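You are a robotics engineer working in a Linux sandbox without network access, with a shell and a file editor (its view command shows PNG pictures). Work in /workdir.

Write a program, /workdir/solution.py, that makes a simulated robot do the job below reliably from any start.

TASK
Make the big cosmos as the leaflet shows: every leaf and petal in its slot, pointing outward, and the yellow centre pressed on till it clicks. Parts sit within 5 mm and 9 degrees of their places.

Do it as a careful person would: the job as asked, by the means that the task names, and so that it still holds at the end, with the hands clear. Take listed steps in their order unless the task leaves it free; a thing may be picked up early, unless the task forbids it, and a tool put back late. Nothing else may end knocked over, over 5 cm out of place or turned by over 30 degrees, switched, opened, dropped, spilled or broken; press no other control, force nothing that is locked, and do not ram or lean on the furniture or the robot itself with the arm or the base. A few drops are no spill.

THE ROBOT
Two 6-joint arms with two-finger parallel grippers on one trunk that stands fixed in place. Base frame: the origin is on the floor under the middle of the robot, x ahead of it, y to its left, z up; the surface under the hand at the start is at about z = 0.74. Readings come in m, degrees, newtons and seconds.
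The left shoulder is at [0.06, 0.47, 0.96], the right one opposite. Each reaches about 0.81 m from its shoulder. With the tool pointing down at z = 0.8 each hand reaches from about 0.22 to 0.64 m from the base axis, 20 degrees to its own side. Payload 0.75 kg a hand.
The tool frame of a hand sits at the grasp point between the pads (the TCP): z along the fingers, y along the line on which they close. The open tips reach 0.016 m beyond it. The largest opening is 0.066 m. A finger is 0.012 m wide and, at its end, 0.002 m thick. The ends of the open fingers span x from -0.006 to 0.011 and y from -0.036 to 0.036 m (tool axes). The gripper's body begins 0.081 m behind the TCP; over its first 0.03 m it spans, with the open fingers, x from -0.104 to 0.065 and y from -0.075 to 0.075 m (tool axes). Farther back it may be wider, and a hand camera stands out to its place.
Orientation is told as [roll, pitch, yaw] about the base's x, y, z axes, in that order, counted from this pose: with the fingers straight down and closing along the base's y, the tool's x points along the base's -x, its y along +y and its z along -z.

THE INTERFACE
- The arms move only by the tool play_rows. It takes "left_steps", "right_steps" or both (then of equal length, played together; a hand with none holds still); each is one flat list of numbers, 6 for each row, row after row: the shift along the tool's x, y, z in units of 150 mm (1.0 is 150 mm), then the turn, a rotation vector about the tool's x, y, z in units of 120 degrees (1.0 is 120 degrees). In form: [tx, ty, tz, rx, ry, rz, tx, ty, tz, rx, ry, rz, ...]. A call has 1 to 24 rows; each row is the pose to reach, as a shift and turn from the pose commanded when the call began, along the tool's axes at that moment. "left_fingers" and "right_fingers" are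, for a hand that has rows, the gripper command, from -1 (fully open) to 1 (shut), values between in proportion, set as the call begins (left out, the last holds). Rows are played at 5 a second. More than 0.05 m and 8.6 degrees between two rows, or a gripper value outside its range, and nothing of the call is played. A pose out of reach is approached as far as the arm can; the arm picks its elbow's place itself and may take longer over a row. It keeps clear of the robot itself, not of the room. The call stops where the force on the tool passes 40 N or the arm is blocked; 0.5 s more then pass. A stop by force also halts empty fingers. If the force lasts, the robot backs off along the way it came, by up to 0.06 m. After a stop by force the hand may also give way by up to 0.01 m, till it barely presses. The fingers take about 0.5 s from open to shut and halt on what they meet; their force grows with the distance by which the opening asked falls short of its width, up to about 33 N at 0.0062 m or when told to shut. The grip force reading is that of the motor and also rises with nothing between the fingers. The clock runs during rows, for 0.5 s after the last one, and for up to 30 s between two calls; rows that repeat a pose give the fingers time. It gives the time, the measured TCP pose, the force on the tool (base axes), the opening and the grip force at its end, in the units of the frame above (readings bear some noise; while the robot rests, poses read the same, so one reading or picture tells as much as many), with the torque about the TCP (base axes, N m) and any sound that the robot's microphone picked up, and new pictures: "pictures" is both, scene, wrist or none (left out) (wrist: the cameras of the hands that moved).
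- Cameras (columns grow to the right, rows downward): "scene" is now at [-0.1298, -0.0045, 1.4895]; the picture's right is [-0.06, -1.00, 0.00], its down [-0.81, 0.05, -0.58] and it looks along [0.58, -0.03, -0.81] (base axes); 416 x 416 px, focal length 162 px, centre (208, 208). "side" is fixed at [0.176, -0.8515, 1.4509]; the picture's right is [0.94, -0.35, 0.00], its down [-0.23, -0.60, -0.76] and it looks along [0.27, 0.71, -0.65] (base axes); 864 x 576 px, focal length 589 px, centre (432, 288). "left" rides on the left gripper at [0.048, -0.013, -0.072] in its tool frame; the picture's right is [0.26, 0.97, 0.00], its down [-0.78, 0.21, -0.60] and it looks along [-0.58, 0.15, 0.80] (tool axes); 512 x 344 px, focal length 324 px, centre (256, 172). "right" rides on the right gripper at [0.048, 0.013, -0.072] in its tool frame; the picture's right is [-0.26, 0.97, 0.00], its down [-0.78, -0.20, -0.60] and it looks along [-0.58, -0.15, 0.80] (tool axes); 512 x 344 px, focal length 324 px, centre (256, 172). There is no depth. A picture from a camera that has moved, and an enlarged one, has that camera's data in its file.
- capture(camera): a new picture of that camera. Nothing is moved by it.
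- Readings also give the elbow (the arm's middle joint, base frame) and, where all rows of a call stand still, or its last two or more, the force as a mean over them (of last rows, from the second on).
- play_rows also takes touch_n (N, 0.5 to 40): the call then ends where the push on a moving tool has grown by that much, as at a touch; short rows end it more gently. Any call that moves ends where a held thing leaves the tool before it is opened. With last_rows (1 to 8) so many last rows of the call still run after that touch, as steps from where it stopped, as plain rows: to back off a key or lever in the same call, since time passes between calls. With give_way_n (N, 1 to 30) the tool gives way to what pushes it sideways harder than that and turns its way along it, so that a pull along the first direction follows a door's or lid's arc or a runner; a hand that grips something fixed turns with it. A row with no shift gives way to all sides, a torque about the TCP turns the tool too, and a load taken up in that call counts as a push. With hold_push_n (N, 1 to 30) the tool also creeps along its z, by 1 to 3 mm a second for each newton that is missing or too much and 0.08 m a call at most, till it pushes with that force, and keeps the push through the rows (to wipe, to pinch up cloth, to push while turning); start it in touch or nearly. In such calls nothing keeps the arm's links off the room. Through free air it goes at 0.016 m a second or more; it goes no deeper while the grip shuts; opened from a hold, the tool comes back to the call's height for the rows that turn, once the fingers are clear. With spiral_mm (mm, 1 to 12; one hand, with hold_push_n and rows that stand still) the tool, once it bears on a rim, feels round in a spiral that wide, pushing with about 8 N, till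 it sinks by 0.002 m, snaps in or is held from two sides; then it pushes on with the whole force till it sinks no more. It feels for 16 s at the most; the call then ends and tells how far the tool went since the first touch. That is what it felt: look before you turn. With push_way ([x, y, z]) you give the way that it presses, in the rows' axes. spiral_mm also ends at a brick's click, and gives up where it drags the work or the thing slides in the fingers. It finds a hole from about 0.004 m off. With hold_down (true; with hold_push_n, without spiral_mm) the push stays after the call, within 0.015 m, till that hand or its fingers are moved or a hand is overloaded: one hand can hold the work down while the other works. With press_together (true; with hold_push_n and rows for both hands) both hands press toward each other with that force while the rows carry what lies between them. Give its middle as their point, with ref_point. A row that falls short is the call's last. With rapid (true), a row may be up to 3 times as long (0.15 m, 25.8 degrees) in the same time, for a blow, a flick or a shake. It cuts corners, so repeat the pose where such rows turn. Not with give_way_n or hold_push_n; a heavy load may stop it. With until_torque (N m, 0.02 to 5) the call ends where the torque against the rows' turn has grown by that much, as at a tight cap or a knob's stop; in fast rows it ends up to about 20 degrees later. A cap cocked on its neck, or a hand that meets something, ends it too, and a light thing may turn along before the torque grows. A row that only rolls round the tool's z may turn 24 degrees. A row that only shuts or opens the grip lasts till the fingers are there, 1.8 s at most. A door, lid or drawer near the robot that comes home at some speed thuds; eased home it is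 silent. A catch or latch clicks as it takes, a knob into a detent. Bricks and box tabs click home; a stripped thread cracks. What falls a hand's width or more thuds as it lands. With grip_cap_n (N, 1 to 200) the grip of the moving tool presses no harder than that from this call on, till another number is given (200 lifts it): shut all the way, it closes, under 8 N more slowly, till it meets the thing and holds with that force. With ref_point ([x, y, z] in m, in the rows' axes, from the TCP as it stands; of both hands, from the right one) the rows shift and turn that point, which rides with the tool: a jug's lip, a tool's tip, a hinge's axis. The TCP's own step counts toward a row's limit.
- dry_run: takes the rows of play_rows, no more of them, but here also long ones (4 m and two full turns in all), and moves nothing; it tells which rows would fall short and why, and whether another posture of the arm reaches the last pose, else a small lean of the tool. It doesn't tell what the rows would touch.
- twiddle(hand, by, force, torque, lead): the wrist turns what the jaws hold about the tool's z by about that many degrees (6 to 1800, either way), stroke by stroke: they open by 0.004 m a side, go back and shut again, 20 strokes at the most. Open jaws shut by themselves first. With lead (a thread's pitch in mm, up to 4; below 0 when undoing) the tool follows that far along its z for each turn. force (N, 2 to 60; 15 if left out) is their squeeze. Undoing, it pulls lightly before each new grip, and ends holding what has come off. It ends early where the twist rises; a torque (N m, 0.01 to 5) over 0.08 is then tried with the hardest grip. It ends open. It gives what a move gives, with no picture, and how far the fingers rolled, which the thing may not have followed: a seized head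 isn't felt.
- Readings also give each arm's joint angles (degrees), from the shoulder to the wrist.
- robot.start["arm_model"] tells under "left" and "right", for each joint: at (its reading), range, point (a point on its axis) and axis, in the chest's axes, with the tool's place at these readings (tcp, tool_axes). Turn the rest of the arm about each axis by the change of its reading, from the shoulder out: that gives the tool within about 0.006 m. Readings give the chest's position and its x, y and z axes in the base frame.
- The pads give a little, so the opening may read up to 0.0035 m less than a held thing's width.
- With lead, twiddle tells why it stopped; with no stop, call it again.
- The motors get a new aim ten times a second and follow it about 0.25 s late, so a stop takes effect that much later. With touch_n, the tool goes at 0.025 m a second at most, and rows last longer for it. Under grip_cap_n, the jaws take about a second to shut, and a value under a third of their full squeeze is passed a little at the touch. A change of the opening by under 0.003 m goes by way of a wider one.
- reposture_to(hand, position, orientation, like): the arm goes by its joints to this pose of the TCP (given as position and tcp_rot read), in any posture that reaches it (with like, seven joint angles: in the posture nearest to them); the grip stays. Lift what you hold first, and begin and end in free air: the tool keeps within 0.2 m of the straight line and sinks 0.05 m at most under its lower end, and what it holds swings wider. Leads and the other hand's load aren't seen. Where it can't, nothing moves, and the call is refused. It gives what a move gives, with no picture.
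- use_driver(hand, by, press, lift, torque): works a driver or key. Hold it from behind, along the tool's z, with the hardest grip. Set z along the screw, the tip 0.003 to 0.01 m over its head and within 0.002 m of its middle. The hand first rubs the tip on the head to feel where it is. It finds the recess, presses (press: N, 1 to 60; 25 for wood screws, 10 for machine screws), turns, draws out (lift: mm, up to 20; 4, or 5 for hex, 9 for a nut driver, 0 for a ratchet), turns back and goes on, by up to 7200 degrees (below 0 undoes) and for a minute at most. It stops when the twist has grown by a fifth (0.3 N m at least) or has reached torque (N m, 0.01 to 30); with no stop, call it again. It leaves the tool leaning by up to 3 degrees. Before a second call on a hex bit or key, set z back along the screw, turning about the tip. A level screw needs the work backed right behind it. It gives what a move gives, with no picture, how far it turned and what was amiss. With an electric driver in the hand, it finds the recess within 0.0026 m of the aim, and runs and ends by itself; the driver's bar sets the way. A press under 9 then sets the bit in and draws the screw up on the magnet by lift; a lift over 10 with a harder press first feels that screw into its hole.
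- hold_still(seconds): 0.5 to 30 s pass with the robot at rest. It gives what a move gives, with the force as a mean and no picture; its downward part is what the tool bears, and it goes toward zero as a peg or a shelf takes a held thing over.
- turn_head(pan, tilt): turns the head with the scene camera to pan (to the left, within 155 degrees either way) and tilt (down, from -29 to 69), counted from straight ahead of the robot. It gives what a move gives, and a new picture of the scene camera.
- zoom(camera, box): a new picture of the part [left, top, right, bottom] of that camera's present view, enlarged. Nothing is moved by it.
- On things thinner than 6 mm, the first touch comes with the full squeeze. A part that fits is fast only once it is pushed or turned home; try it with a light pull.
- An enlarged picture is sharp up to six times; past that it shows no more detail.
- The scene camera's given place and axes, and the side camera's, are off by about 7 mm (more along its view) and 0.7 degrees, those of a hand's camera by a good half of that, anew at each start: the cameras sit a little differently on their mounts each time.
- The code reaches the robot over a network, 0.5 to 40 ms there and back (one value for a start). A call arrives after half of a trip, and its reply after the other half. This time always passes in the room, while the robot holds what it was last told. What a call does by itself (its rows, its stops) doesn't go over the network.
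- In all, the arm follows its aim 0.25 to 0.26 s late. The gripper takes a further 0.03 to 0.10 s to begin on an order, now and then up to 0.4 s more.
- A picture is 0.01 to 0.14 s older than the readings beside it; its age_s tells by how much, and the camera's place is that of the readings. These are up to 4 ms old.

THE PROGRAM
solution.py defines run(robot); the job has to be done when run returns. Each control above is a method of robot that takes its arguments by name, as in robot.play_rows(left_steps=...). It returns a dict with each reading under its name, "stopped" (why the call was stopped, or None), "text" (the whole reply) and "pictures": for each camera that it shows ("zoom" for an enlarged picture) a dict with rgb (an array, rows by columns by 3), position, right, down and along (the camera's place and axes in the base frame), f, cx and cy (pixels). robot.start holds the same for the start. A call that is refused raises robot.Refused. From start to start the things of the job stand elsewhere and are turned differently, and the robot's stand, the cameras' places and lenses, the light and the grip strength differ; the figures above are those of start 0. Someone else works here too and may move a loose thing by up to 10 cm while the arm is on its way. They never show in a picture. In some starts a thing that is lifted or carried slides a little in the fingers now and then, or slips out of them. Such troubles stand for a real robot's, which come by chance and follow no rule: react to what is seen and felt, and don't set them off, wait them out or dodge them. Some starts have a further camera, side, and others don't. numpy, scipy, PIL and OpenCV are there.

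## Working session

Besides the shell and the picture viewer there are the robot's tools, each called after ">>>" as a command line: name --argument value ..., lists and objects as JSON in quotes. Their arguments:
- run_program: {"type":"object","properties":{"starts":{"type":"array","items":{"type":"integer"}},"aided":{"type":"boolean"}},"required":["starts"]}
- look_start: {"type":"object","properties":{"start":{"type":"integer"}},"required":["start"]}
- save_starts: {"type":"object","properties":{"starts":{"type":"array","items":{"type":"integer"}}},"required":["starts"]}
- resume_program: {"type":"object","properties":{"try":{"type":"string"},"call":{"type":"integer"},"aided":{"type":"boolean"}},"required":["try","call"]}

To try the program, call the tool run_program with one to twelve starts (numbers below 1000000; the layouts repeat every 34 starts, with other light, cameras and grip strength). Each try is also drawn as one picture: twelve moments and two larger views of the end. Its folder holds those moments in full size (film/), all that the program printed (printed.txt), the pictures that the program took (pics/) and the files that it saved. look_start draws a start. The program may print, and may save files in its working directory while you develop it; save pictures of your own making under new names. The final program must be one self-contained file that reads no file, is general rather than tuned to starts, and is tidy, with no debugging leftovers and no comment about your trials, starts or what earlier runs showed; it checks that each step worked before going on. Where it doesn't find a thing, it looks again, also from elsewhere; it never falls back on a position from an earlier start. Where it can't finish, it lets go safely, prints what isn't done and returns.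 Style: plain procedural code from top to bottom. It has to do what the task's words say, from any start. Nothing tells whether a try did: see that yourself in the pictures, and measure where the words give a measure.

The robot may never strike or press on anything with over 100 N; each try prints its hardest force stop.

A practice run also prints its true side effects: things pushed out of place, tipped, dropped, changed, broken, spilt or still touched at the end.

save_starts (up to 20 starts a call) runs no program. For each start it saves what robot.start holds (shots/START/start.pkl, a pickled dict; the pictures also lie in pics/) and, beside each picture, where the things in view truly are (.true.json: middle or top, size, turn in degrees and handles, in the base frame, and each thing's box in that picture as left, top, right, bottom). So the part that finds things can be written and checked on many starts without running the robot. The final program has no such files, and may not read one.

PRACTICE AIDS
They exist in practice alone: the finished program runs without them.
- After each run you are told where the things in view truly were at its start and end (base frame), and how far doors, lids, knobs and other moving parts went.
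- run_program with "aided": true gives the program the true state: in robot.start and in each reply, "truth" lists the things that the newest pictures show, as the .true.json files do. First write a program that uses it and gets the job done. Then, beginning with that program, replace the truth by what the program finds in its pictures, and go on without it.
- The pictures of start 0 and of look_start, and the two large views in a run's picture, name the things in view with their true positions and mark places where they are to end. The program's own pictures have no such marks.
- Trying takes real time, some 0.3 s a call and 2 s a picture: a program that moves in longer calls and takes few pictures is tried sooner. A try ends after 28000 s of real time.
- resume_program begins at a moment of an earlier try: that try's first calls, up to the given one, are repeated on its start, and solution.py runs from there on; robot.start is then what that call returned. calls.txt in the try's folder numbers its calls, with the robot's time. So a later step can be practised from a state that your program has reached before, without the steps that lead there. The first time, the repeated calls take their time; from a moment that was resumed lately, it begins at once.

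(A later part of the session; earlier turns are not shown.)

```bash
cd /workdir; cat src/c_vision.py
```

```text
# ---------------------------------------------------------------- pictures

def soft(x):
    return 0.5 + 0.5 * np.tanh(x)


def tint_of(rgb):
    """A camera's colour cast, from a picture that shows mostly the grey table."""
    pixels = np.log(rgb[::3, ::3].reshape(-1, 3) + 6.0)
    pixels, tint = pixels[pixels.mean(1) > 4.1], np.zeros(3)
    for spread in (0.35, 0.15, 0.08):
        tint = np.median(pixels[np.ptp(pixels - tint, axis=1) < spread], axis=0)
    return tint - tint.mean()


def make_view(picture, tint):
    """A picture with its camera's pose, and its colours as logarithms relative to the grey table."""
    u, _, v = np.linalg.svd(np.c_[picture["right"], picture["down"], picture["along"]])
    T = shift(*picture["position"])
    T[:3, :3] = u @ v
    rgb = cv2.GaussianBlur(picture["rgb"].astype("f4"), (0, 0), 0.7)
    log = (np.log(rgb + 6) - tint).astype("f4")
    light = log.mean(2)
    table = np.median(np.r_[light[(np.ptp(log, axis=2) < 0.08) & (light > 4.1)], np.full(300, 5.0)])
    return Record(T=T, f=picture["f"], centre=np.array([picture["cx"], picture["cy"]]), rgb=rgb,
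                  red=log[..., 0] - log[..., 1], blue=log[..., 2] - log[..., 1], light=light - np.float32(table),
                  clear=np.ones_like(light), colours={}, masked={}, tool=None)


def project(view, points):
    q = (points - view.T[:3, 3]) @ view.T[:3, :3]
    return q[..., :2] / np.maximum(q[..., 2:], 0.01) * view.f + view.centre


def cast(view, pixels, z):
    """Where the rays of these pixels meet the height z."""
    rays = np.c_[(pixels - view.centre) / view.f, np.ones(len(pixels))] @ view.T[:3, :3].T
    return view.T[:3, 3] + rays * ((z - view.T[2, 3]) / np.minimum(rays[:, 2], -0.05))[:, None]


def sample(image, pixels, outside=0.0):
    flat = (pixels.reshape(-1, 2) - 0.5).astype("f4")
    count = len(flat)
    flat = np.vstack([flat, np.zeros((-count % 1024 + 1024, 2), "f4")]).reshape(-1, 1024, 2)
    out = cv2.remap(image, flat, None, cv2.INTER_LINEAR, borderMode=cv2.BORDER_CONSTANT, borderValue=(outside,) * 3)
    return out.reshape(-1, *image.shape[2:])[:count].reshape(pixels.shape[:-1] + image.shape[2:])


def blot(view, image, pieces, margin):
    """A copy of the image with these convex pieces blacked out, and a margin (pixels) round them."""
    image = image.copy()
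    for piece in pieces:
        hull = cv2.convexHull(np.clip(project(view, piece), -9000, 9000).astype("i4"))
        cv2.fillConvexPoly(image, hull, 0)
        cv2.polylines(image, [hull], True, 0, 2 * margin + 1)
    return image


def hide(view, pieces, margin=1):
    """The view with all that these pieces cover marked as telling nothing."""
    return Record(**{**vars(view), "clear": blot(view, view.clear, pieces, margin), "masked": {}})


def in_sight(view, points):
    return sample(view.clear, project(view, points)) > 0.7


def wide_blur(image):
    small = cv2.resize(image.astype("f4"), None, fx=1 / 8, fy=1 / 8, interpolation=cv2.INTER_AREA)
    return cv2.resize(cv2.GaussianBlur(small, (0, 0), 4), image.shape[::-1])


def colour(view, name):
    """How well each pixel fits a material, from 0 to 1."""
    if name not in view.colours:
        red, blue, light = view.red, view.blue, view.light
        if name == "large":
            fit = soft((red - 0.19) / 0.04) * soft((blue - 0.1 * red + 0.07) / 0.05) * soft((light + 1.5) / 0.2)
        elif name == "leaf":
            fit = soft((-red - 0.14) / 0.05) * soft((-blue - 0.2) / 0.08)
        elif name == "disc":
            fit = soft((0.13 - abs(red + 0.2)) / 0.03) * soft((-blue - 0.25) / 0.06) * soft((light + 0.85) / 0.1)
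        elif name == "stem":
            fit = colour(view, "leaf") * soft((-light - 0.75) / 0.15)
        elif name == "wood":
            fit = soft((red - 0.12) / 0.04) * soft((-blue - 0.2) / 0.05) * soft((blue + 1.0) / 0.1)
        elif name == "centre":
            fit = soft((red - 0.14) / 0.05) * soft((0.55 - red) / 0.05) * soft((-blue - 0.95) / 0.15)
        elif name == "pale":
            fit = soft((0.11 - abs(red)) / 0.03) * soft((-blue - 0.17) / 0.05) * soft((blue + 0.75) / 0.1)
        elif name == "grey":
            fit = soft((0.1 - abs(red)) / 0.03) * soft((0.11 - abs(blue)) / 0.03) * soft((light + 1.0) / 0.1)
        elif name == "cream":
            fit = soft((red - blue - 0.1) / 0.02) * soft((0.26 - red + blue) / 0.02) * soft((light + 0.8) / 0.1)
        elif name == "edge":
            grey = np.log(view.rgb + 8)
            fit = soft(((cv2.dilate(grey, np.ones((5, 5))) - cv2.erode(grey, np.ones((5, 5)))).max(2) - 0.14) / 0.05)
        elif name == "light":
            fit = np.clip(light, -1.5, 0)
        else:
            ground = np.zeros_like(light)
            for _ in range(2):
                table = colour(view, "grey") * (light < ground + 0.2)
                ground = wide_blur(table * light) / (wide_blur(table) + 0.02)
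            fit = soft((light - ground - 0.17) / 0.06) * soft((0.12 - abs(red)) / 0.03) * soft((blue + 0.6) / 0.1)
        view.colours[name] = fit.astype("f4")
    return view.colours[name]


def share(view, name, poses, points):
    """For each pose, the share of these points that shows a material. Hidden points count for little."""
    if name not in view.masked:
        view.masked[name] = np.dstack([colour(view, name) * view.clear, view.clear])
    if len(poses) > 4000 or not len(poses):
        return np.hstack([[]] + [share(view, name, poses[k:k + 4000], points) for k in range(0, len(poses), 4000)])
    lens = np.c_[view.f * np.eye(3, 2), np.r_[view.centre - 0.5, 1]] @ inv(view.T)[:3]
    x, y, z = np.moveaxis(lens @ poses, 1, 0).astype("f4") @ np.c_[points, np.ones(len(points))].T.astype("f4")
    z = np.maximum(z, 0.01)
    fit, seen = cv2.reduce(cv2.remap(view.masked[name], x / z, y / z, cv2.INTER_LINEAR), 1, cv2.REDUCE_AVG)[:, 0].T
    return fit / (0.25 + 0.75 * seen)


# ---------------------------------------------------------------- fitting a shape to a picture

def spread_of(mm, degrees):
    return np.r_[np.broadcast_to(mm, 3) * MM, np.broadcast_to(degrees, 3) * DEG]


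def polish(score, T, spread, rounds=7, count=160):
    """Climb score(poses) from the pose T by ever smaller random steps."""
    for k in range(rounds):
        steps = RANDOM.normal(size=(count, 6)) * spread * 0.72 ** k
        steps[0] = 0
        poses = nudged(T, steps)
        scores = score(poses)
        T = poses[scores.argmax()]
    return T, float(scores.max())


def find_edges(view, points, tangents, reach):
    """For each point, the strongest edge across its tangent within reach (pixels)."""
    def change(values):
        step = values[:, 8:] - values[:, :-8]
        return np.nan_to_num(norm(step - 0.7 * step.mean(-1, keepdims=True)))

    at = project(view, points)
    along = project(view, points + 1e-4 * tangents) - at
    normal = along[:, ::-1] * [1, -1] / (norm(along)[:, None] + 1e-12)
    steps = np.arange(-4 * np.ceil(reach) - 12, 4 * np.ceil(reach) + 13) / 4
    across = at[:, None] + normal[:, None] * steps[:, None]
    profile = sample(view.rgb, across, np.nan)
    strength, steps, rows = change(np.log(profile + 8)), steps[4:-4], np.arange(len(at))
    peak = (strength[:, 5:-5] >= strength[:, 6:-4]) & (strength[:, 5:-5] >= strength[:, 4:-6])
    peak &= sample(view.clear, across[:, 9:-9]) > 0.7
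    best = (peak * np.sqrt(strength[:, 5:-5]) * np.exp(-0.5 * (steps[5:-5] / reach) ** 2)).argmax(1) + 5
    near = best[:, None] + np.arange(-5, 6)
    slope = change(profile)[rows[:, None], near]
    weight = np.maximum(slope - 0.75 * slope.max(1, keepdims=True), 0) + 1e-9
    offset = (weight * steps[near]).sum(1) / weight.sum(1)
    found = peak[rows, best - 5] & (strength[rows, best] > 0.035) & np.isfinite(profile).all((1, 2))
    return at + normal * offset[:, None], normal, found


def fit_edges(views, edges, T, spread, reaches):
    """Move the pose T till its edges(eye) lie on edges of the pictures.

    spread tells how far it may move along and about its own axes, reaches how far (mm) each round looks.
    Gives the pose and the share of the edge points in sight that were met.
    """
    prior, met = T, 0.0
    for reach in reaches:
        matches = []
        for view in views:
            points, tangents = edges((inv(T) @ view.T)[:3, 3])
            seen = in_sight(view, carry(T, points))
            if seen.any():
                points, tangents = points[seen], tangents[seen] @ T[:3, :3].T
                pixels = np.clip(reach * MM * view.f / np.median(norm(carry(T, points) - view.T[:3, 3])), 1.5, 60)
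                matches.append((view, points, *find_edges(view, carry(T, points), tangents, pixels), pixels / 3))
        if not matches:
            return T, 0.0
        for _ in range(3):
            tries = T @ nudged(np.eye(4), np.vstack([np.zeros(6), 1e-5 * np.eye(6)]))
            miss = np.hstack([((project(view, carry(tries, points)) - target) * normal).sum(-1) / noise + 1e3 * ~found
                              for view, points, target, normal, found, noise in matches])
            slope = (miss[1:] - miss[0]) / 1e-5
            weight = (miss[0] < 500) / (1 + miss[0] ** 2) ** 1.5
            pull = np.diag(1 / spread ** 2)
            step = np.linalg.solve((slope * weight) @ slope.T + pull,
                                   pull @ gap(np.eye(4), inv(T) @ prior) - (slope * weight) @ miss[0])
            T = T @ nudged(np.eye(4), step)
        met = float((abs(miss[0]) < 1.5).sum() / max(miss.shape[1], 25))
    return T, met


# ---------------------------------------------------------------- finding the parts

STALK = {"large": "large", "small": "pale", "leaf": "stem"}
ON_COLLAR, ON_TAB = box((0,), (-3, 3), (19, 23, 27)), box((0,), (-3, 3), (4, 8, 12))
BESIDE_STALK = box((0,), (-10, 10), (8, 16, 24)), box((-8, 8), (0,), (8, 15, 22))


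def part_score(view, kind, poses):
    """How well the picture fits a part at each of these poses (about 1 at best).

    A blade that is seen edge-on or in the shade shows little colour; then the stalk and the outline count.
    """
    def at(name, points):
        return share(view, name, poses, points)

    blade = at(kind, INSIDE[kind]) - 0.8 * at(kind, AROUND[kind])
    if kind == "centre":
        return blade - at("small", rings((22, 10), count=24))
    collar, tab = at(STALK[kind], ON_COLLAR), at("wood", ON_TAB)
    stalk = collar - np.minimum(*(at(STALK[kind], points) for points in BESIDE_STALK))
    outline = at("edge", OUTLINES[kind][0][1::3])
    return np.maximum(0.75 * blade + 0.25 * stalk + 0.1 * tab, stalk * tab * (0.2 + 0.55 * outline + 0.2 * blade))


def candidates(view, kind, showing, anchor, pitch, near, within):
    """Resting poses of a part that have its point anchor where the picture is showing something."""
    pixels = np.argwhere((showing * view.clear)[::2, ::2] > 0.6)[:, ::-1] * 2 + 0.5
    spins, poses = turn("z", np.arange(0, 360, 360 if kind == "centre" else 15) * DEG), []
    for rest in resting_poses(kind):
        x, y, z = carry(rest, anchor[None])[0]
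        places = np.unique(np.round(cast(view, pixels, z)[:, :2] / pitch), axis=0) * pitch
        keep = (places[:, 0] > 0.2) & (places[:, 0] < 0.8) & (abs(places[:, 1]) < 0.72)
        places = places[keep if near is None else norm(places - near[:2]) < within]
        poses.append((shift(places[:, :1], places[:, 1:]) @ spins @ shift(-x, -y) @ rest).reshape(-1, 4, 4))
    return np.concatenate(poses)


def on_ground(kind, poses, level=TABLE):
    """The poses raised or lowered till the part touches that level."""
    return shift(0, 0, level - carry(poses, BODY[kind])[..., 2].min(-1)) @ poses


def resting_poses(kind):
    """How a part rests: upright in a rack, lying on the table or a rack, or as it may after a fall."""
    if kind == "centre":
        return shift(0, 0, TABLE + np.array([0, RACK_H]))
    tilts = np.array([4 * DEG, *(LYING[kind] + np.array([0, -13, 12, 0]) * DEG)])
    poses = shift(0, 0, TABLE + np.array([6, 2, 2, 21, 22]) * MM) @ turn("y", tilts)
    keel, side, back = np.array(FALLEN[kind]) * DEG
    fallen = turn("x", [keel, -keel, side, -side, 0]) @ turn("y", [*tilts[[1, 1]], -np.pi / 2, -np.pi / 2, back])
    return np.concatenate([poses, on_ground(kind, fallen)])


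def find_parts(view, kind, most, near=None, within=np.inf):
    """The poses that fit a part of this kind best, with their scores. What one explains is wiped for the next."""
    def score(T):
        return part_score(view, kind, T @ inv(middle)) - 0.03 * (T[:, 2, 2] < 0.3) - 0.03 * abs(T[:, 2, 1])

    own = {name: colour(view, name) for name in (kind, STALK.get(kind, kind))}
    view = Record(**{**vars(view), "colours": {**view.colours, **own}, "masked": {}})
    middle, found = shift(*MIDDLE[kind]), []
    poses = candidates(view, kind, own[kind], MIDDLE[kind], 0.008, near, within)
    poses = poses[share(view, kind, poses, INSIDE[kind][::3]) > 0.3]
    if kind != "centre":
        by_wood = own[STALK[kind]] * cv2.dilate(colour(view, "wood"), np.ones((7, 7)))
        more = candidates(view, kind, by_wood, (TAB + 2 * MM) * UP, 0.004, near, within + 0.04)
        fits = share(view, STALK[kind], more, ON_COLLAR) * share(view, "wood", more, ON_TAB) > 0.5
        poses = np.concatenate([poses, more[fits]])
    poses = poses @ middle
    scores, places = score(poses), cast(view, project(view, poses[:, :3, 3]), TABLE + RACK_H)
    while len(found) < most and scores.max(initial=0) > 0.3:
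        distance = norm(places - places[scores.argmax()])
        starts, left, rough, fine = poses[distance < 0.025], scores[distance < 0.025], [], []
        while len(rough) < 12 and left.max() > max(0.25, scores.max() - 0.3):
            first = starts[left.argmax()]
            rough.append(polish(score, first, spread_of((3, 3, 1), 0 if kind == "centre" else (3, 3, 7))))
            left[norm((starts - first)[:, :3, :2].reshape(-1, 6)) < 0.4] = -1
        for T, fit in sorted(rough, key=lambda t: -t[1])[:6]:
            T, met = fit_part([view], kind, T @ inv(middle), spread_of(2, 3), (2.5, 1.5, 0.8))
            fine.append((T, 0.7 * fit + 0.3 * met))
        found.append(max(fine, key=lambda t: t[1]))
        view.colours |= {name: blot(view, colour(view, name), pieces_at(kind, found[-1][0]), 2) for name in own}
        view.masked = {}
        around = (distance < 0.09) & (scores > 0.25)
        scores[around] = np.minimum(scores[around], score(poses[around]))
        scores[distance < 0.01] = -1
    return sorted(found, key=lambda t: -t[1])


def fit_part(views, kind, T, spread, reaches=(3, 2, 1.2, 0.8, 0.6), with_tab=True):
    def edges(eye):
        points, tangents = part_edges(kind, eye + pivot[:3, 3], with_tab)
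        return points - pivot[:3, 3], tangents

    pivot = np.eye(4) if kind == "centre" else HEAD
    T, met = fit_edges(views, edges, T @ pivot, spread * (np.repeat([1, 0.3], 3) if kind == "centre" else 1), reaches)
    return T @ inv(pivot), met


# ---------------------------------------------------------------- finding the stand

def empty_slots(filled, kinds=("leaf", "large", "small")):
    return np.concatenate([SLOTS[kind][~filled[kind]] for kind in kinds])


def stand_edges(filled, eye):
    """The edges of the stand and of the parts in it that show from the place eye."""
    toward, all_round = np.arctan2(eye[1], eye[0]), np.arange(0, 360, 6) * DEG
    sides = toward + np.arccos(min(BOSS_R / norm(eye[:2]), 1)) * np.array([1, -1])
    outlines = [slot_edges(empty_slots(filled)), arc(DISC_R, 0, all_round), silhouette(BOSS, eye), silhouette(PEG, eye),
                arc(BASE_R, BASE_TOP, all_round[norm(eye[:2]) * np.cos(all_round - toward) < BASE_R]),
                arc(BOSS_R, BASE_TOP, toward + np.arange(-60, 61, 20) * DEG),
                segments([(foot, foot + [0, 0, 0.053], 12) for foot in arc(BOSS_R, BASE_TOP + 2 * MM, sides)[0]])]
    for kind in RIMS:
        for seat in SEATS[kind][filled[kind]] @ SLUMP:
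            points, tangents = part_edges(kind, (inv(seat) @ np.r_[eye, 1])[:3], with_tab=False)
            keep = (points[:, 0] < HALF_X + MM) | (np.arange(len(points)) % 6 == 0)
            outlines.append((carry(seat, points[keep]), tangents[keep] @ seat[:3, :3].T))
    points, tangents = (np.vstack(part) for part in zip(*outlines))
    through = points + (eye - points) * (points[:, 2:] + DISC_H / 2) / (points[:, 2:] - eye[2])
    under_disc = (points[:, 2] < -MM) & (norm(through[:, :2]) < DISC_R + 12 * MM)
    seen = ~under_disc & unhidden(points, [BOSS, PEG, *seated_pieces(np.eye(4), filled)], eye)
    return points[seen], tangents[seen]


def fit_stand(views, T, filled, spread, reaches):
    return fit_edges(views, lambda eye: stand_edges(filled, eye), T, spread, reaches)


def disc_score(view, poses):
    return (share(view, "disc", poses, rings((35, 0), (51, 0), (51, -14), count=24))
            - share(view, "disc", poses, rings((63, -7), count=24)))


def stand_score(view, poses, filled):
    """How well the picture fits the disc, its empty slots and the petals in the others."""
    def at(slots, points):
        return carry(slots, points).reshape(-1, 3)

    score = disc_score(view, poses)
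    for kind in RIMS:
        empty, seats = SLOTS[kind][~filled[kind]], SEATS[kind][filled[kind]]
        if len(empty):
            score += 0.1 * len(empty) * (share(view, "light", poses, at(empty, box((0,), (-9, 9), (0,))))
                                         - share(view, "light", poses, at(empty, box((0,), (-4, 0, 4), (0,)))))
        if len(seats):
            score += 0.12 * len(seats) * (share(view, kind, poses, at(seats, INSIDE[kind][::3]))
                                          - share(view, kind, poses, at(seats, AROUND[kind][::3])))
    return score


def track_stand(view, T, filled, mm):
    """The stand's pose and score, looking only near the pose T."""
    return polish(lambda poses: stand_score(view, poses, filled), T, spread_of(mm, (1.5, 1.5, 2.5)), 8, 250)


def find_stand(view, filled):
    """The stand's pose and score, looking everywhere."""
    pixels = np.argwhere(colour(view, "disc")[::2, ::2] > 0.6)[:, ::-1] * 2 + 0.5
    places = np.unique(np.round(cast(view, pixels, TABLE + STAND_H)[:, :2] / 0.004), axis=0) * 0.004
    places = places[(places[:, 0] > 0.2) & (places[:, 0] < 0.8)]
    if not len(places):
        return None, 0.0
    poses = shift(*places.T, TABLE + STAND_H)
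    rough = disc_score(view, poses) + filled["large"].mean() * share(view, "large", poses, rings((100, 28)))
    x, y, yaw = grid(np.arange(-3, 4) * 3 * MM, np.arange(-3, 4) * 3 * MM, np.arange(0, 360, 3) * DEG)
    poses = poses[rough.argmax()] @ shift(x, y) @ turn("z", yaw)
    scores, tries = stand_score(view, poses, filled), []
    for _ in range(6):
        tries.append(polish(lambda T: stand_score(view, T, filled), poses[scores.argmax()], spread_of(2, 1.5)))
        scores[np.cos(yaw - yaw[scores.argmax()]) > 0.95] = -9
    return max(tries, key=lambda t: t[1])
```

```bash
cd /workdir; cat src/d_motion.py src/e_world.py
```

```text
# ---------------------------------------------------------------- moving the arms

REACH = 0.601
SAFE_HEIGHT = 0.94
SAG = np.array([0, -0.8, 0.8, 0, -1.2, 0]) * DEG  # how far the aim lies from a joint that only bears its load
DRAG = np.array([0.17, 0.68, 0.47, 0.17, 0.22, 0.25]) * DEG  # how much farther to keep it moving against friction


def told(arm):
    roll, pitch, yaw = np.array(arm.reply[arm.name + "_tcp_rot"]) * DEG
    return shift(*arm.reply[arm.name + "_position"]) @ turn("z", yaw) @ turn("y", pitch) @ turn("x", roll) @ DOWN


def twisted(arm, T, sign=1):
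    """The pose T turned about the TCP by what the wrist's joints are off, or back."""
    out = tool_for(arm, joints_for(arm, T) + sign * arm.twist)
    out[..., :3, 3] = T[..., :3, 3]
    return out


def reading(arm):
    return twisted(arm, told(arm))


def opening_of(arm):
    return arm.reply[arm.name + "_opening"]


def make_arm(robot, name):
    """An arm, with its camera's place mended by how the fingers show in its picture."""
    side, picture = 1 if name == "left" else -1, robot.start["pictures"][name]
    arm = Record(robot=robot, name=name, side=side, shoulder=np.array([0.06, 0.47 * side, 0.96]), reply=robot.start,
                 sag=SAG, twist=np.zeros(6), tuned=False, offset=np.zeros(3), tint=tint_of(picture["rgb"]),
                 kind=None, held=None, met=0.0, stand=None, parked=False, heard="")
    arm.aim = shift(*told(arm)[:3, 3]) @ DOWN
    view = make_view(picture, arm.tint)
    arm.lens = Record(f=view.f, centre=view.centre, size=np.array(view.light.shape[::-1]))
    given = view.T = inv(told(arm)) @ view.T
    view.rgb = np.clip(view.rgb.mean(2), 35, 110)[..., None].repeat(3, 2)
    tool, _ = fit_edges([view], lambda eye: finger_edges(opening_of(arm)), np.eye(4), spread_of(3, 0.3),
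                        (9, 8, 5, 3, 1.5, 1, 0.6, 0.6))
    arm.mount = inv(tool) @ given
    return arm


def line(A, B, stride, degrees=6):
    step = gap(A, B)
    count = int(max(norm(step[:3]) / stride, norm(step[3:]) / (degrees * DEG))) + 1
    return list(nudged(A, np.outer(np.arange(1, count + 1) / count, step)))


def find_aim(arm):
    """After the robot has changed the motors' aim by itself, take it to be where the tool rests."""
    arm.aim = tool_for(arm, joints_for(arm, told(arm)) + arm.sag * (not arm.reply["stopped"]))


def play(arm, aims, opening=None):
    """Aim the motors at these poses in turn. Any stop is trouble."""
    fingers = {} if opening is None else {arm.name + "_fingers": float(np.clip(1 - opening / 0.033, -1, 1))}
    arm.parked = False
    while aims:
        aims = [row for A, B in zip([arm.aim, *aims], aims) for row in line(A, B, 0.049, 8.5)]
        rows = [gap(np.eye(4), inv(arm.aim) @ T) / np.repeat([0.15, 120 * DEG], 3) for T in aims[:24]]
        arm.reply = arm.robot.play_rows(**{arm.name + "_steps": np.ravel(rows).tolist()}, **fingers)
        arm.aim, aims = aims[len(rows) - 1], aims[24:]
        arm.heard += "".join(text for text in arm.reply["text"].splitlines() if text.startswith("heard"))
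        if arm.reply["stopped"] or "out of reach" in arm.reply["text"]:
            find_aim(arm)
        if arm.reply["stopped"]:
            raise Trouble(f"the {arm.name} arm was stopped: {arm.reply['stopped']}")


def grip(arm, opening):
    play(arm, [arm.aim] * 2, opening)
    return opening_of(arm)


def drive(arm, path, gain=0.0, opening=None):
    """Take the joints through these angles against sag and friction, and learn that share of what they miss."""
    start = joints_for(arm, told(arm))
    moving = (abs(path - start) > 0.07 * DEG).any(0)
    path = np.where(moving, path, start)
    steps = np.diff([start, *path], axis=0)
    if abs(steps).max() > 1 or abs(path[-1, [3, 5]]).max() > 173 * DEG:
        raise Trouble(f"the {arm.name} wrist can't turn that far")
    play(arm, list(tool_for(arm, path + arm.sag + DRAG * np.sign(steps))), opening)
    if gain and "out of reach" not in arm.reply["text"]:
        sag = arm.sag + gain * (path[-1] - joints_for(arm, told(arm)))
        arm.sag = np.clip(sag, SAG - DEG, SAG + DEG)
        arm.aim = tool_for(arm, joints_for(arm, arm.aim) + arm.sag - sag)  # the rest is no sag but a drifted aim


def within_reach(arm, T):
    """What the motors must read for the pose T, leaned about the fingertips as far as the arm's length asks for."""
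    T = twisted(arm, T, -1)
    for _ in range(4):
        wrist = wrist_of(arm, T)
        axis = np.cross(T[:3, 2], wrist / norm(wrist))
        excess = max(norm(wrist) - REACH, 0)
        T = nudged(T @ shift(*PAD), np.r_[0, 0, 0, axis * excess / 0.217 / max(axis @ axis, 0.1)]) @ shift(*-PAD)
    return T


def glide(arm, T, gain=0.0, stride=0.02, opening=None):
    """Go straight to T. Gives how far off the fingertips are."""
    drive(arm, joints_for(arm, np.array(line(told(arm), within_reach(arm, T), stride))), gain, opening)
    return norm((reading(arm) - T)[:3] @ np.r_[PAD, 1])


def relax(arm):
    """Stop pressing, without moving."""
    drive(arm, joints_for(arm, told(arm))[None])


def sink_onto(arm, point, target, beyond):
    """Take a point of the tool through a target just under it, and that far beyond.

    The large joints move only in jerks, so the wrist takes aim first and then the shoulder alone moves.
    """
    for _ in range(6):
        q = joints_for(arm, told(arm))
        places = carry(twisted(arm, tool_for(arm, q + 1e-4 * np.eye(6)[[1, 3, 4]])), point[None])[:, 0]
        here = carry(twisted(arm, tool_for(arm, q)), point[None])[0]
        slopes = (places - here).T / 1e-4
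        shoulder, roll, bend = np.clip(np.linalg.solve(slopes, target - here), -4 * DEG, 4 * DEG)
        if norm(slopes[:, 1:] @ [roll, bend]) < 0.6 * MM:
            break
        drive(arm, q + [[0, 0, 0, roll, bend, -roll * np.cos(q[4])]], 0.5)
    step = np.eye(6)[1] * (shoulder - beyond / slopes[2, 0])
    drive(arm, joints_for(arm, told(arm)) + np.outer([0.5, 1], step))


def unflip(arm):
    """Bring a wrist that has flipped over back to its usual posture, high above the table."""
    play(arm, [raised(arm.aim, max(1.1 - arm.aim[2, 3], 0))])
    waist = float(joints_for(arm, told(arm))[0])
    place = arm.shoulder + [0.35 * np.cos(waist), 0.35 * np.sin(waist), 0.14]
    arm.reply = arm.robot.reposture_to(hand=arm.name, position=place.tolist(), orientation=[0, 0, waist / DEG],
                                       like=[-arm.side * waist / DEG, 10, 0, 70, 0, 100, 0])
    find_aim(arm)


def travel(arm, T, height=SAFE_HEIGHT, opening=None):
    """Go up, across with the hand and its load above that height, and gently down to T."""
    if arm.reply[arm.name + "_joint angles"][5] < 2:
        unflip(arm)
    ends = np.stack([told(arm), within_reach(arm, T)])
    wrists, q = wrist_of(arm, ends), joints_for(arm, ends)
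    share = np.linspace(0, 1, 120)[:, None]
    waist, radius, z = (np.c_[q[:, 0], norm(wrists[:, :2]), wrists[:, 2]].T @ np.c_[1 - share, share].T)
    last = (1 - share) * q[0, 3:] + share * q[1, 3:]

    def poses(waist, radius, z, last):
        radius = np.minimum(radius, np.sqrt(max(REACH, *norm(wrists)) ** 2 - z ** 2))
        return tool_at(arm, np.c_[radius * np.cos(waist), radius * np.sin(waist), z], last)

    points = np.vstack([HAND, box((3,), (-36, 36), (17,))] + ([carry(arm.held, BODY[arm.kind])] if arm.kind else []))
    lowest = carry(poses(waist, radius, z, last), points)[..., 2].min(1)
    high = poses(waist, radius, z + np.maximum(height - lowest, 0), last)
    rows = [ends[0]]
    for leg, stride in ((high[:1], 0.042), (high, 0.042), (ends[1:], 0.024)):
        for pose, following in zip(leg, [*leg[1:], None]):
            step = None if following is None else gap(rows[-1], following)
            if step is None or norm(step[:3]) > 0.04 or norm(step[3:]) > 7.8 * DEG:
                rows += line(rows[-1], pose, stride, 8) if norm(gap(rows[-1], pose)) > 1e-4 else []
    last_row = rows.pop()
    rows += [nudged(last_row, 0.2 * gap(last_row, rows[-1])), last_row] if rows else [last_row]
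    drive(arm, joints_for(arm, np.array(rows)), 0.7, opening)
    if norm((told(arm) - ends[1])[:3, 3]) > 0.04:
        raise Trouble(f"the {arm.name} arm did not get where it was sent")


def look(arm, point=None, half=None):
    """A view from the hand's camera, enlarged to show that far (half) round a point if one is given."""
    if point is None:
        picture = arm.robot.capture(camera=arm.name)["pictures"][arm.name]
    else:
        camera, size = Record(T=reading(arm) @ arm.mount, **vars(arm.lens)), arm.lens.size / 2
        reach = size * np.clip(half * camera.f / norm(point - camera.T[:3, 3]) / size[1], 1 / 6, 1)
        middle = np.clip(project(camera, point), reach, 2 * size - reach)
        frame = np.r_[middle - reach, middle + reach].tolist()
        picture = arm.robot.zoom(camera=arm.name, box=frame)["pictures"]["zoom"]
    view = make_view(picture, arm.tint)
    view.tool = reading(arm)
    view.T = view.tool @ arm.mount
    fingers = [carry(view.tool, (FINGER + [0, opening_of(arm) / 2, 0]) * [1, side, 1]) for side in (1, -1)]
    return hide(view, fingers, int(view.f / 130))


def park(arm):
    if not arm.parked:
        travel(arm, shift(*arm.shoulder) @ turn("z", 40 * DEG * arm.side) @ shift(0.3, 0, 0.03) @ DOWN)
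        arm.parked = True


# ---------------------------------------------------------------- a map of the table

CELL, CORNER = 4 * MM, np.array([0.1, -0.92])
CELLS = CORNER + CELL * np.moveaxis(np.mgrid[:220, :460], 0, -1)
BARE, RACK, OTHER, VOID = range(4)
BEAM_X, BEAM_H = 0.16, 0.18  # the robot's own beam that carries its arms


def at_cells(image, points):
    index = np.clip(np.rint((points[..., :2] - CORNER) / CELL).astype(int), 0, np.array(image.shape) - 1)
    return image[index[..., 0], index[..., 1]]


def piled(heights, pieces):
    """The map of heights with these convex pieces added."""
    layer = np.zeros_like(heights)
    for piece in sorted(pieces, key=lambda piece: piece[:, 2].max()):
        corners = np.rint((piece[:, 1::-1] - CORNER[::-1]) / CELL).astype("i4")
        cv2.fillConvexPoly(layer, cv2.convexHull(corners), float(piece[:, 2].max()))
    return np.maximum(heights, layer)


def widened(heights, cells):
    return cv2.dilate(heights, cv2.getStructuringElement(cv2.MORPH_ELLIPSE, (2 * cells + 1,) * 2))


def bulk(cells):
    """For each cell, the share of its surroundings that is neither bare table nor rack."""
    return ndimage.uniform_filter((cells > RACK).astype("f4"), 25)


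def label_cells(view, before):
    """What stands on each cell, the job's things aside. Hidden cells stay as before, or are like their neighbours."""
    def from_above(image, z, outside):
        return sample(image.astype("f4"), project(view, np.dstack([CELLS, z + 0 * CELLS[..., 0]])), outside) > 0.5

    table = np.maximum(colour(view, "grey") * (1 - colour(view, "small")), colour(view, "cream"))
    labels = np.argmax([table, colour(view, "wood"), 0.4 + 0 * table], 0)
    nearest = ndimage.distance_transform_edt(view.clear < 0.5, (4, 1), return_distances=False, return_indices=True)
    labels = labels[tuple(nearest)]
    other = from_above(ndimage.uniform_filter((labels == OTHER).astype("f4"), 11) > 0.55, TABLE, 1)
    blobs = ndimage.label(ndimage.binary_dilation(other, iterations=2))[0]
    other |= ndimage.binary_closing(other & (blobs == blobs[-1, 0]) & (CELLS[..., 0] > 0.55), np.ones((25, 25)))
    cells = np.where(from_above(labels == RACK, TABLE, 0) & from_above(labels == RACK, TABLE + RACK_H, 0), RACK, BARE)
    cells[other] = OTHER
    begun = np.cumsum(from_above((labels == BARE) & (view.light > -0.6), TABLE, 0), 0) > 1
    cells[np.arange(len(cells))[:, None] < ndimage.median_filter(begun.argmax(0), 75) - 1] = VOID
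    if before is not None:
        seen = from_above(view.clear, TABLE, 1) & from_above(view.clear, TABLE + RACK_H, 1)
        cells = np.where(seen | (before == OTHER) & (bulk(before) < 0.3), cells, before)
    return cells


def heights_of(cells):
    """Racks have a known height. Other things may rise like a leaning sign, as high as their shadow allows."""
    row = np.arange(len(cells))[:, None]
    front = row - np.maximum.accumulate(np.where(cells == OTHER, 0, row))
    back = np.minimum.accumulate(np.where(cells == OTHER, 999, row)[::-1])[::-1] - row
    other = np.minimum(0.01 + CELL * np.minimum(1.9 * front, 1.2 * back), 0.22)
    beam = CELLS[..., 0] < BEAM_X
    return (TABLE + np.select([beam, cells == RACK, cells == OTHER], [BEAM_H, RACK_H, other])).astype("f4")


# ---------------------------------------------------------------- taking stock

SURE, SEEN_CLOSELY = 0.68, 1.1  # scores of a part: beyond doubt, and as a hand's camera has shown it


def scene_view(job):
    """The work area from the head, stitched from four enlarged pictures."""
    if job.boxes is None:
        lens = make_view(job.robot.turn_head(pan=0, tilt=job.tilt)["pictures"]["scene"], 0)
        top, bottom = project(lens, np.array([[0.9, 0, TABLE], [0.24, 0, TABLE]]))[:, 1].astype(int).tolist()
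        middle = lens.light.shape[1] // 2
        size = min(bottom - top, middle // 2)
        job.boxes = [[middle + k * size, bottom - size, middle + (k + 1) * size, bottom] for k in range(-2, 2)]
    tiles = [job.robot.zoom(camera="scene", box=part)["pictures"]["zoom"] for part in job.boxes]
    strips = [tile["rgb"].astype("f4") + 1 for tile in tiles]
    gains = np.cumprod([1] + [np.median(a[:, -2:] / b[:, :2]) for a, b in zip(strips, strips[1:])])
    rgb = np.hstack([strip * gain / gains[2] for strip, gain in zip(strips, gains)])
    return make_view({**tiles[0], "rgb": rgb}, tint_of(np.hstack(strips[1:3])[:, strips[0].shape[1] // 2:]))


def stand_pieces(stand, filled):
    return [carry(stand, piece) for piece in (STEM, DISC)] + seated_pieces(stand, filled)


def middle_of(kind, T):
    return carry(T, MIDDLE[kind][None])[..., 0, :]


def place_of(part):
    return middle_of(part.kind, part.pose)


def same_part(a, b):
    return a.kind == b.kind and norm(place_of(a) - place_of(b)) < 0.024


def belief(job, part):
    """A part's score, less something for each time that it could not be taken."""
    return part.score - 0.06 * sum(same_part(pick.part, part) for pick in job.failed)


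def sure_parts(job, kind):
    return [part for part in job.parts if part.kind == kind and part.score > SURE]


def wanted(job, kind):
    """How many parts of this kind should still lie about."""
    return int((~job.filled[kind]).sum()) - sum(arm.kind == kind for arm in job.arms)


def tones(view):
    return np.dstack([view.red, view.blue, view.light / 3])


def without_backdrop(view, backdrop):
    """The view with no part's colour where it shows just what it did when no part was there."""
    same = cv2.erode((abs(tones(view) - backdrop).max(2) < 0.06).astype("f4"), np.ones((3, 3)))
    colours = {name: colour(view, name) * (1 - same) for name in (*SLOTS, *STALK.values())}
    return Record(**{**vars(view), "colours": {**view.colours, **colours}, "masked": {}})


def take_stock(job, view):
    """Find the stand, the loose parts and all else in a view of the whole work area."""
    stand, score = find_stand(view, job.filled)
    if job.stand is not None:
        still, still_score = track_stand(view, job.stand, job.filled, 4)
        stand, score = (still, still_score) if still_score > score - 0.05 else (stand, score)
    if score < 0.5:
        job.boxes, job.tilt, job.backdrop = None, RANDOM.uniform(42, 58), np.nan
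        raise Trouble("the stand is not in sight")
    stand = fit_stand([view], stand, job.filled, spread_of(4, 1.5), (2, 1.2, 0.8))[0]
    job.stand = shift(*cast(view, project(view, stand[None, :3, 3]), TABLE + STAND_H)[0]) @ turn("z", heading(stand))
    view, parts, job.hints = hide(view, stand_pieces(stand, job.filled), 3), [], []
    fresh = without_backdrop(view, job.backdrop)
    for kind in SLOTS:
        found = [Record(kind=kind, pose=T, score=score) for T, score in find_parts(fresh, kind, wanted(job, kind) + 2)]
        known = [part for part in job.parts if part.kind == kind and (
                 part.score >= SEEN_CLOSELY or in_sight(view, carry(part.pose, INSIDE[kind])).mean() < 0.6)]
        for part in found:
            part.score = belief(job, part)
        parts += best_parts(job, kind, found + known)
        job.hints += [part for part in found + known if 0.4 < part.score <= SURE]
    view = hide(view, [carry(stand, BASE)] + [piece for p in parts for piece in pieces_at(p.kind, p.pose)], 4)
    if sum(part.score > SURE for part in parts) == sum(wanted(job, kind) for kind in SLOTS):
        job.backdrop = np.where(np.isnan(job.backdrop) & (view.clear[..., None] > 0.5), tones(view), job.backdrop)
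    job.parts, job.cells = parts, label_cells(view, job.cells)
    job.fixed = heights_of(job.cells)
    for part in parts:
        part.pose = settled(job, part.kind, part.pose, view.T[:3, 3])


def settled(job, kind, T, eye):
    """The pose T slid along the line of sight till the part rests on the table or a rack, or stands in a slot."""
    ray = (T[:3, 3] - eye) / (T[2, 3] - eye[2])
    in_slot = nudged(T, ray * (TABLE + RACK_H - DEPTH - T[2, 3]))
    if kind != "centre" and T[2, 2] > np.cos(12 * DEG) and at_cells(job.cells, in_slot[:3, 3]) == RACK:
        return in_slot
    poses = nudged(T, np.outer(np.arange(-40, 41) * MM, ray))
    points = carry(poses, BODY[kind])
    floor = TABLE + RACK_H * at_cells(ndimage.binary_erosion(job.cells == RACK, iterations=2), points)
    return poses[((points[..., 2] - floor).min(1) > 0).argmax()]


def best_parts(job, kind, candidates):
    """The likeliest of these, without doubles."""
    chosen = []
    for part in sorted(candidates, key=lambda part: -part.score):
        if part.kind == kind and part.score > 0.4 and not any(same_part(other, part) for other in chosen):
            chosen.append(part)
    return chosen[:wanted(job, kind)]
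```

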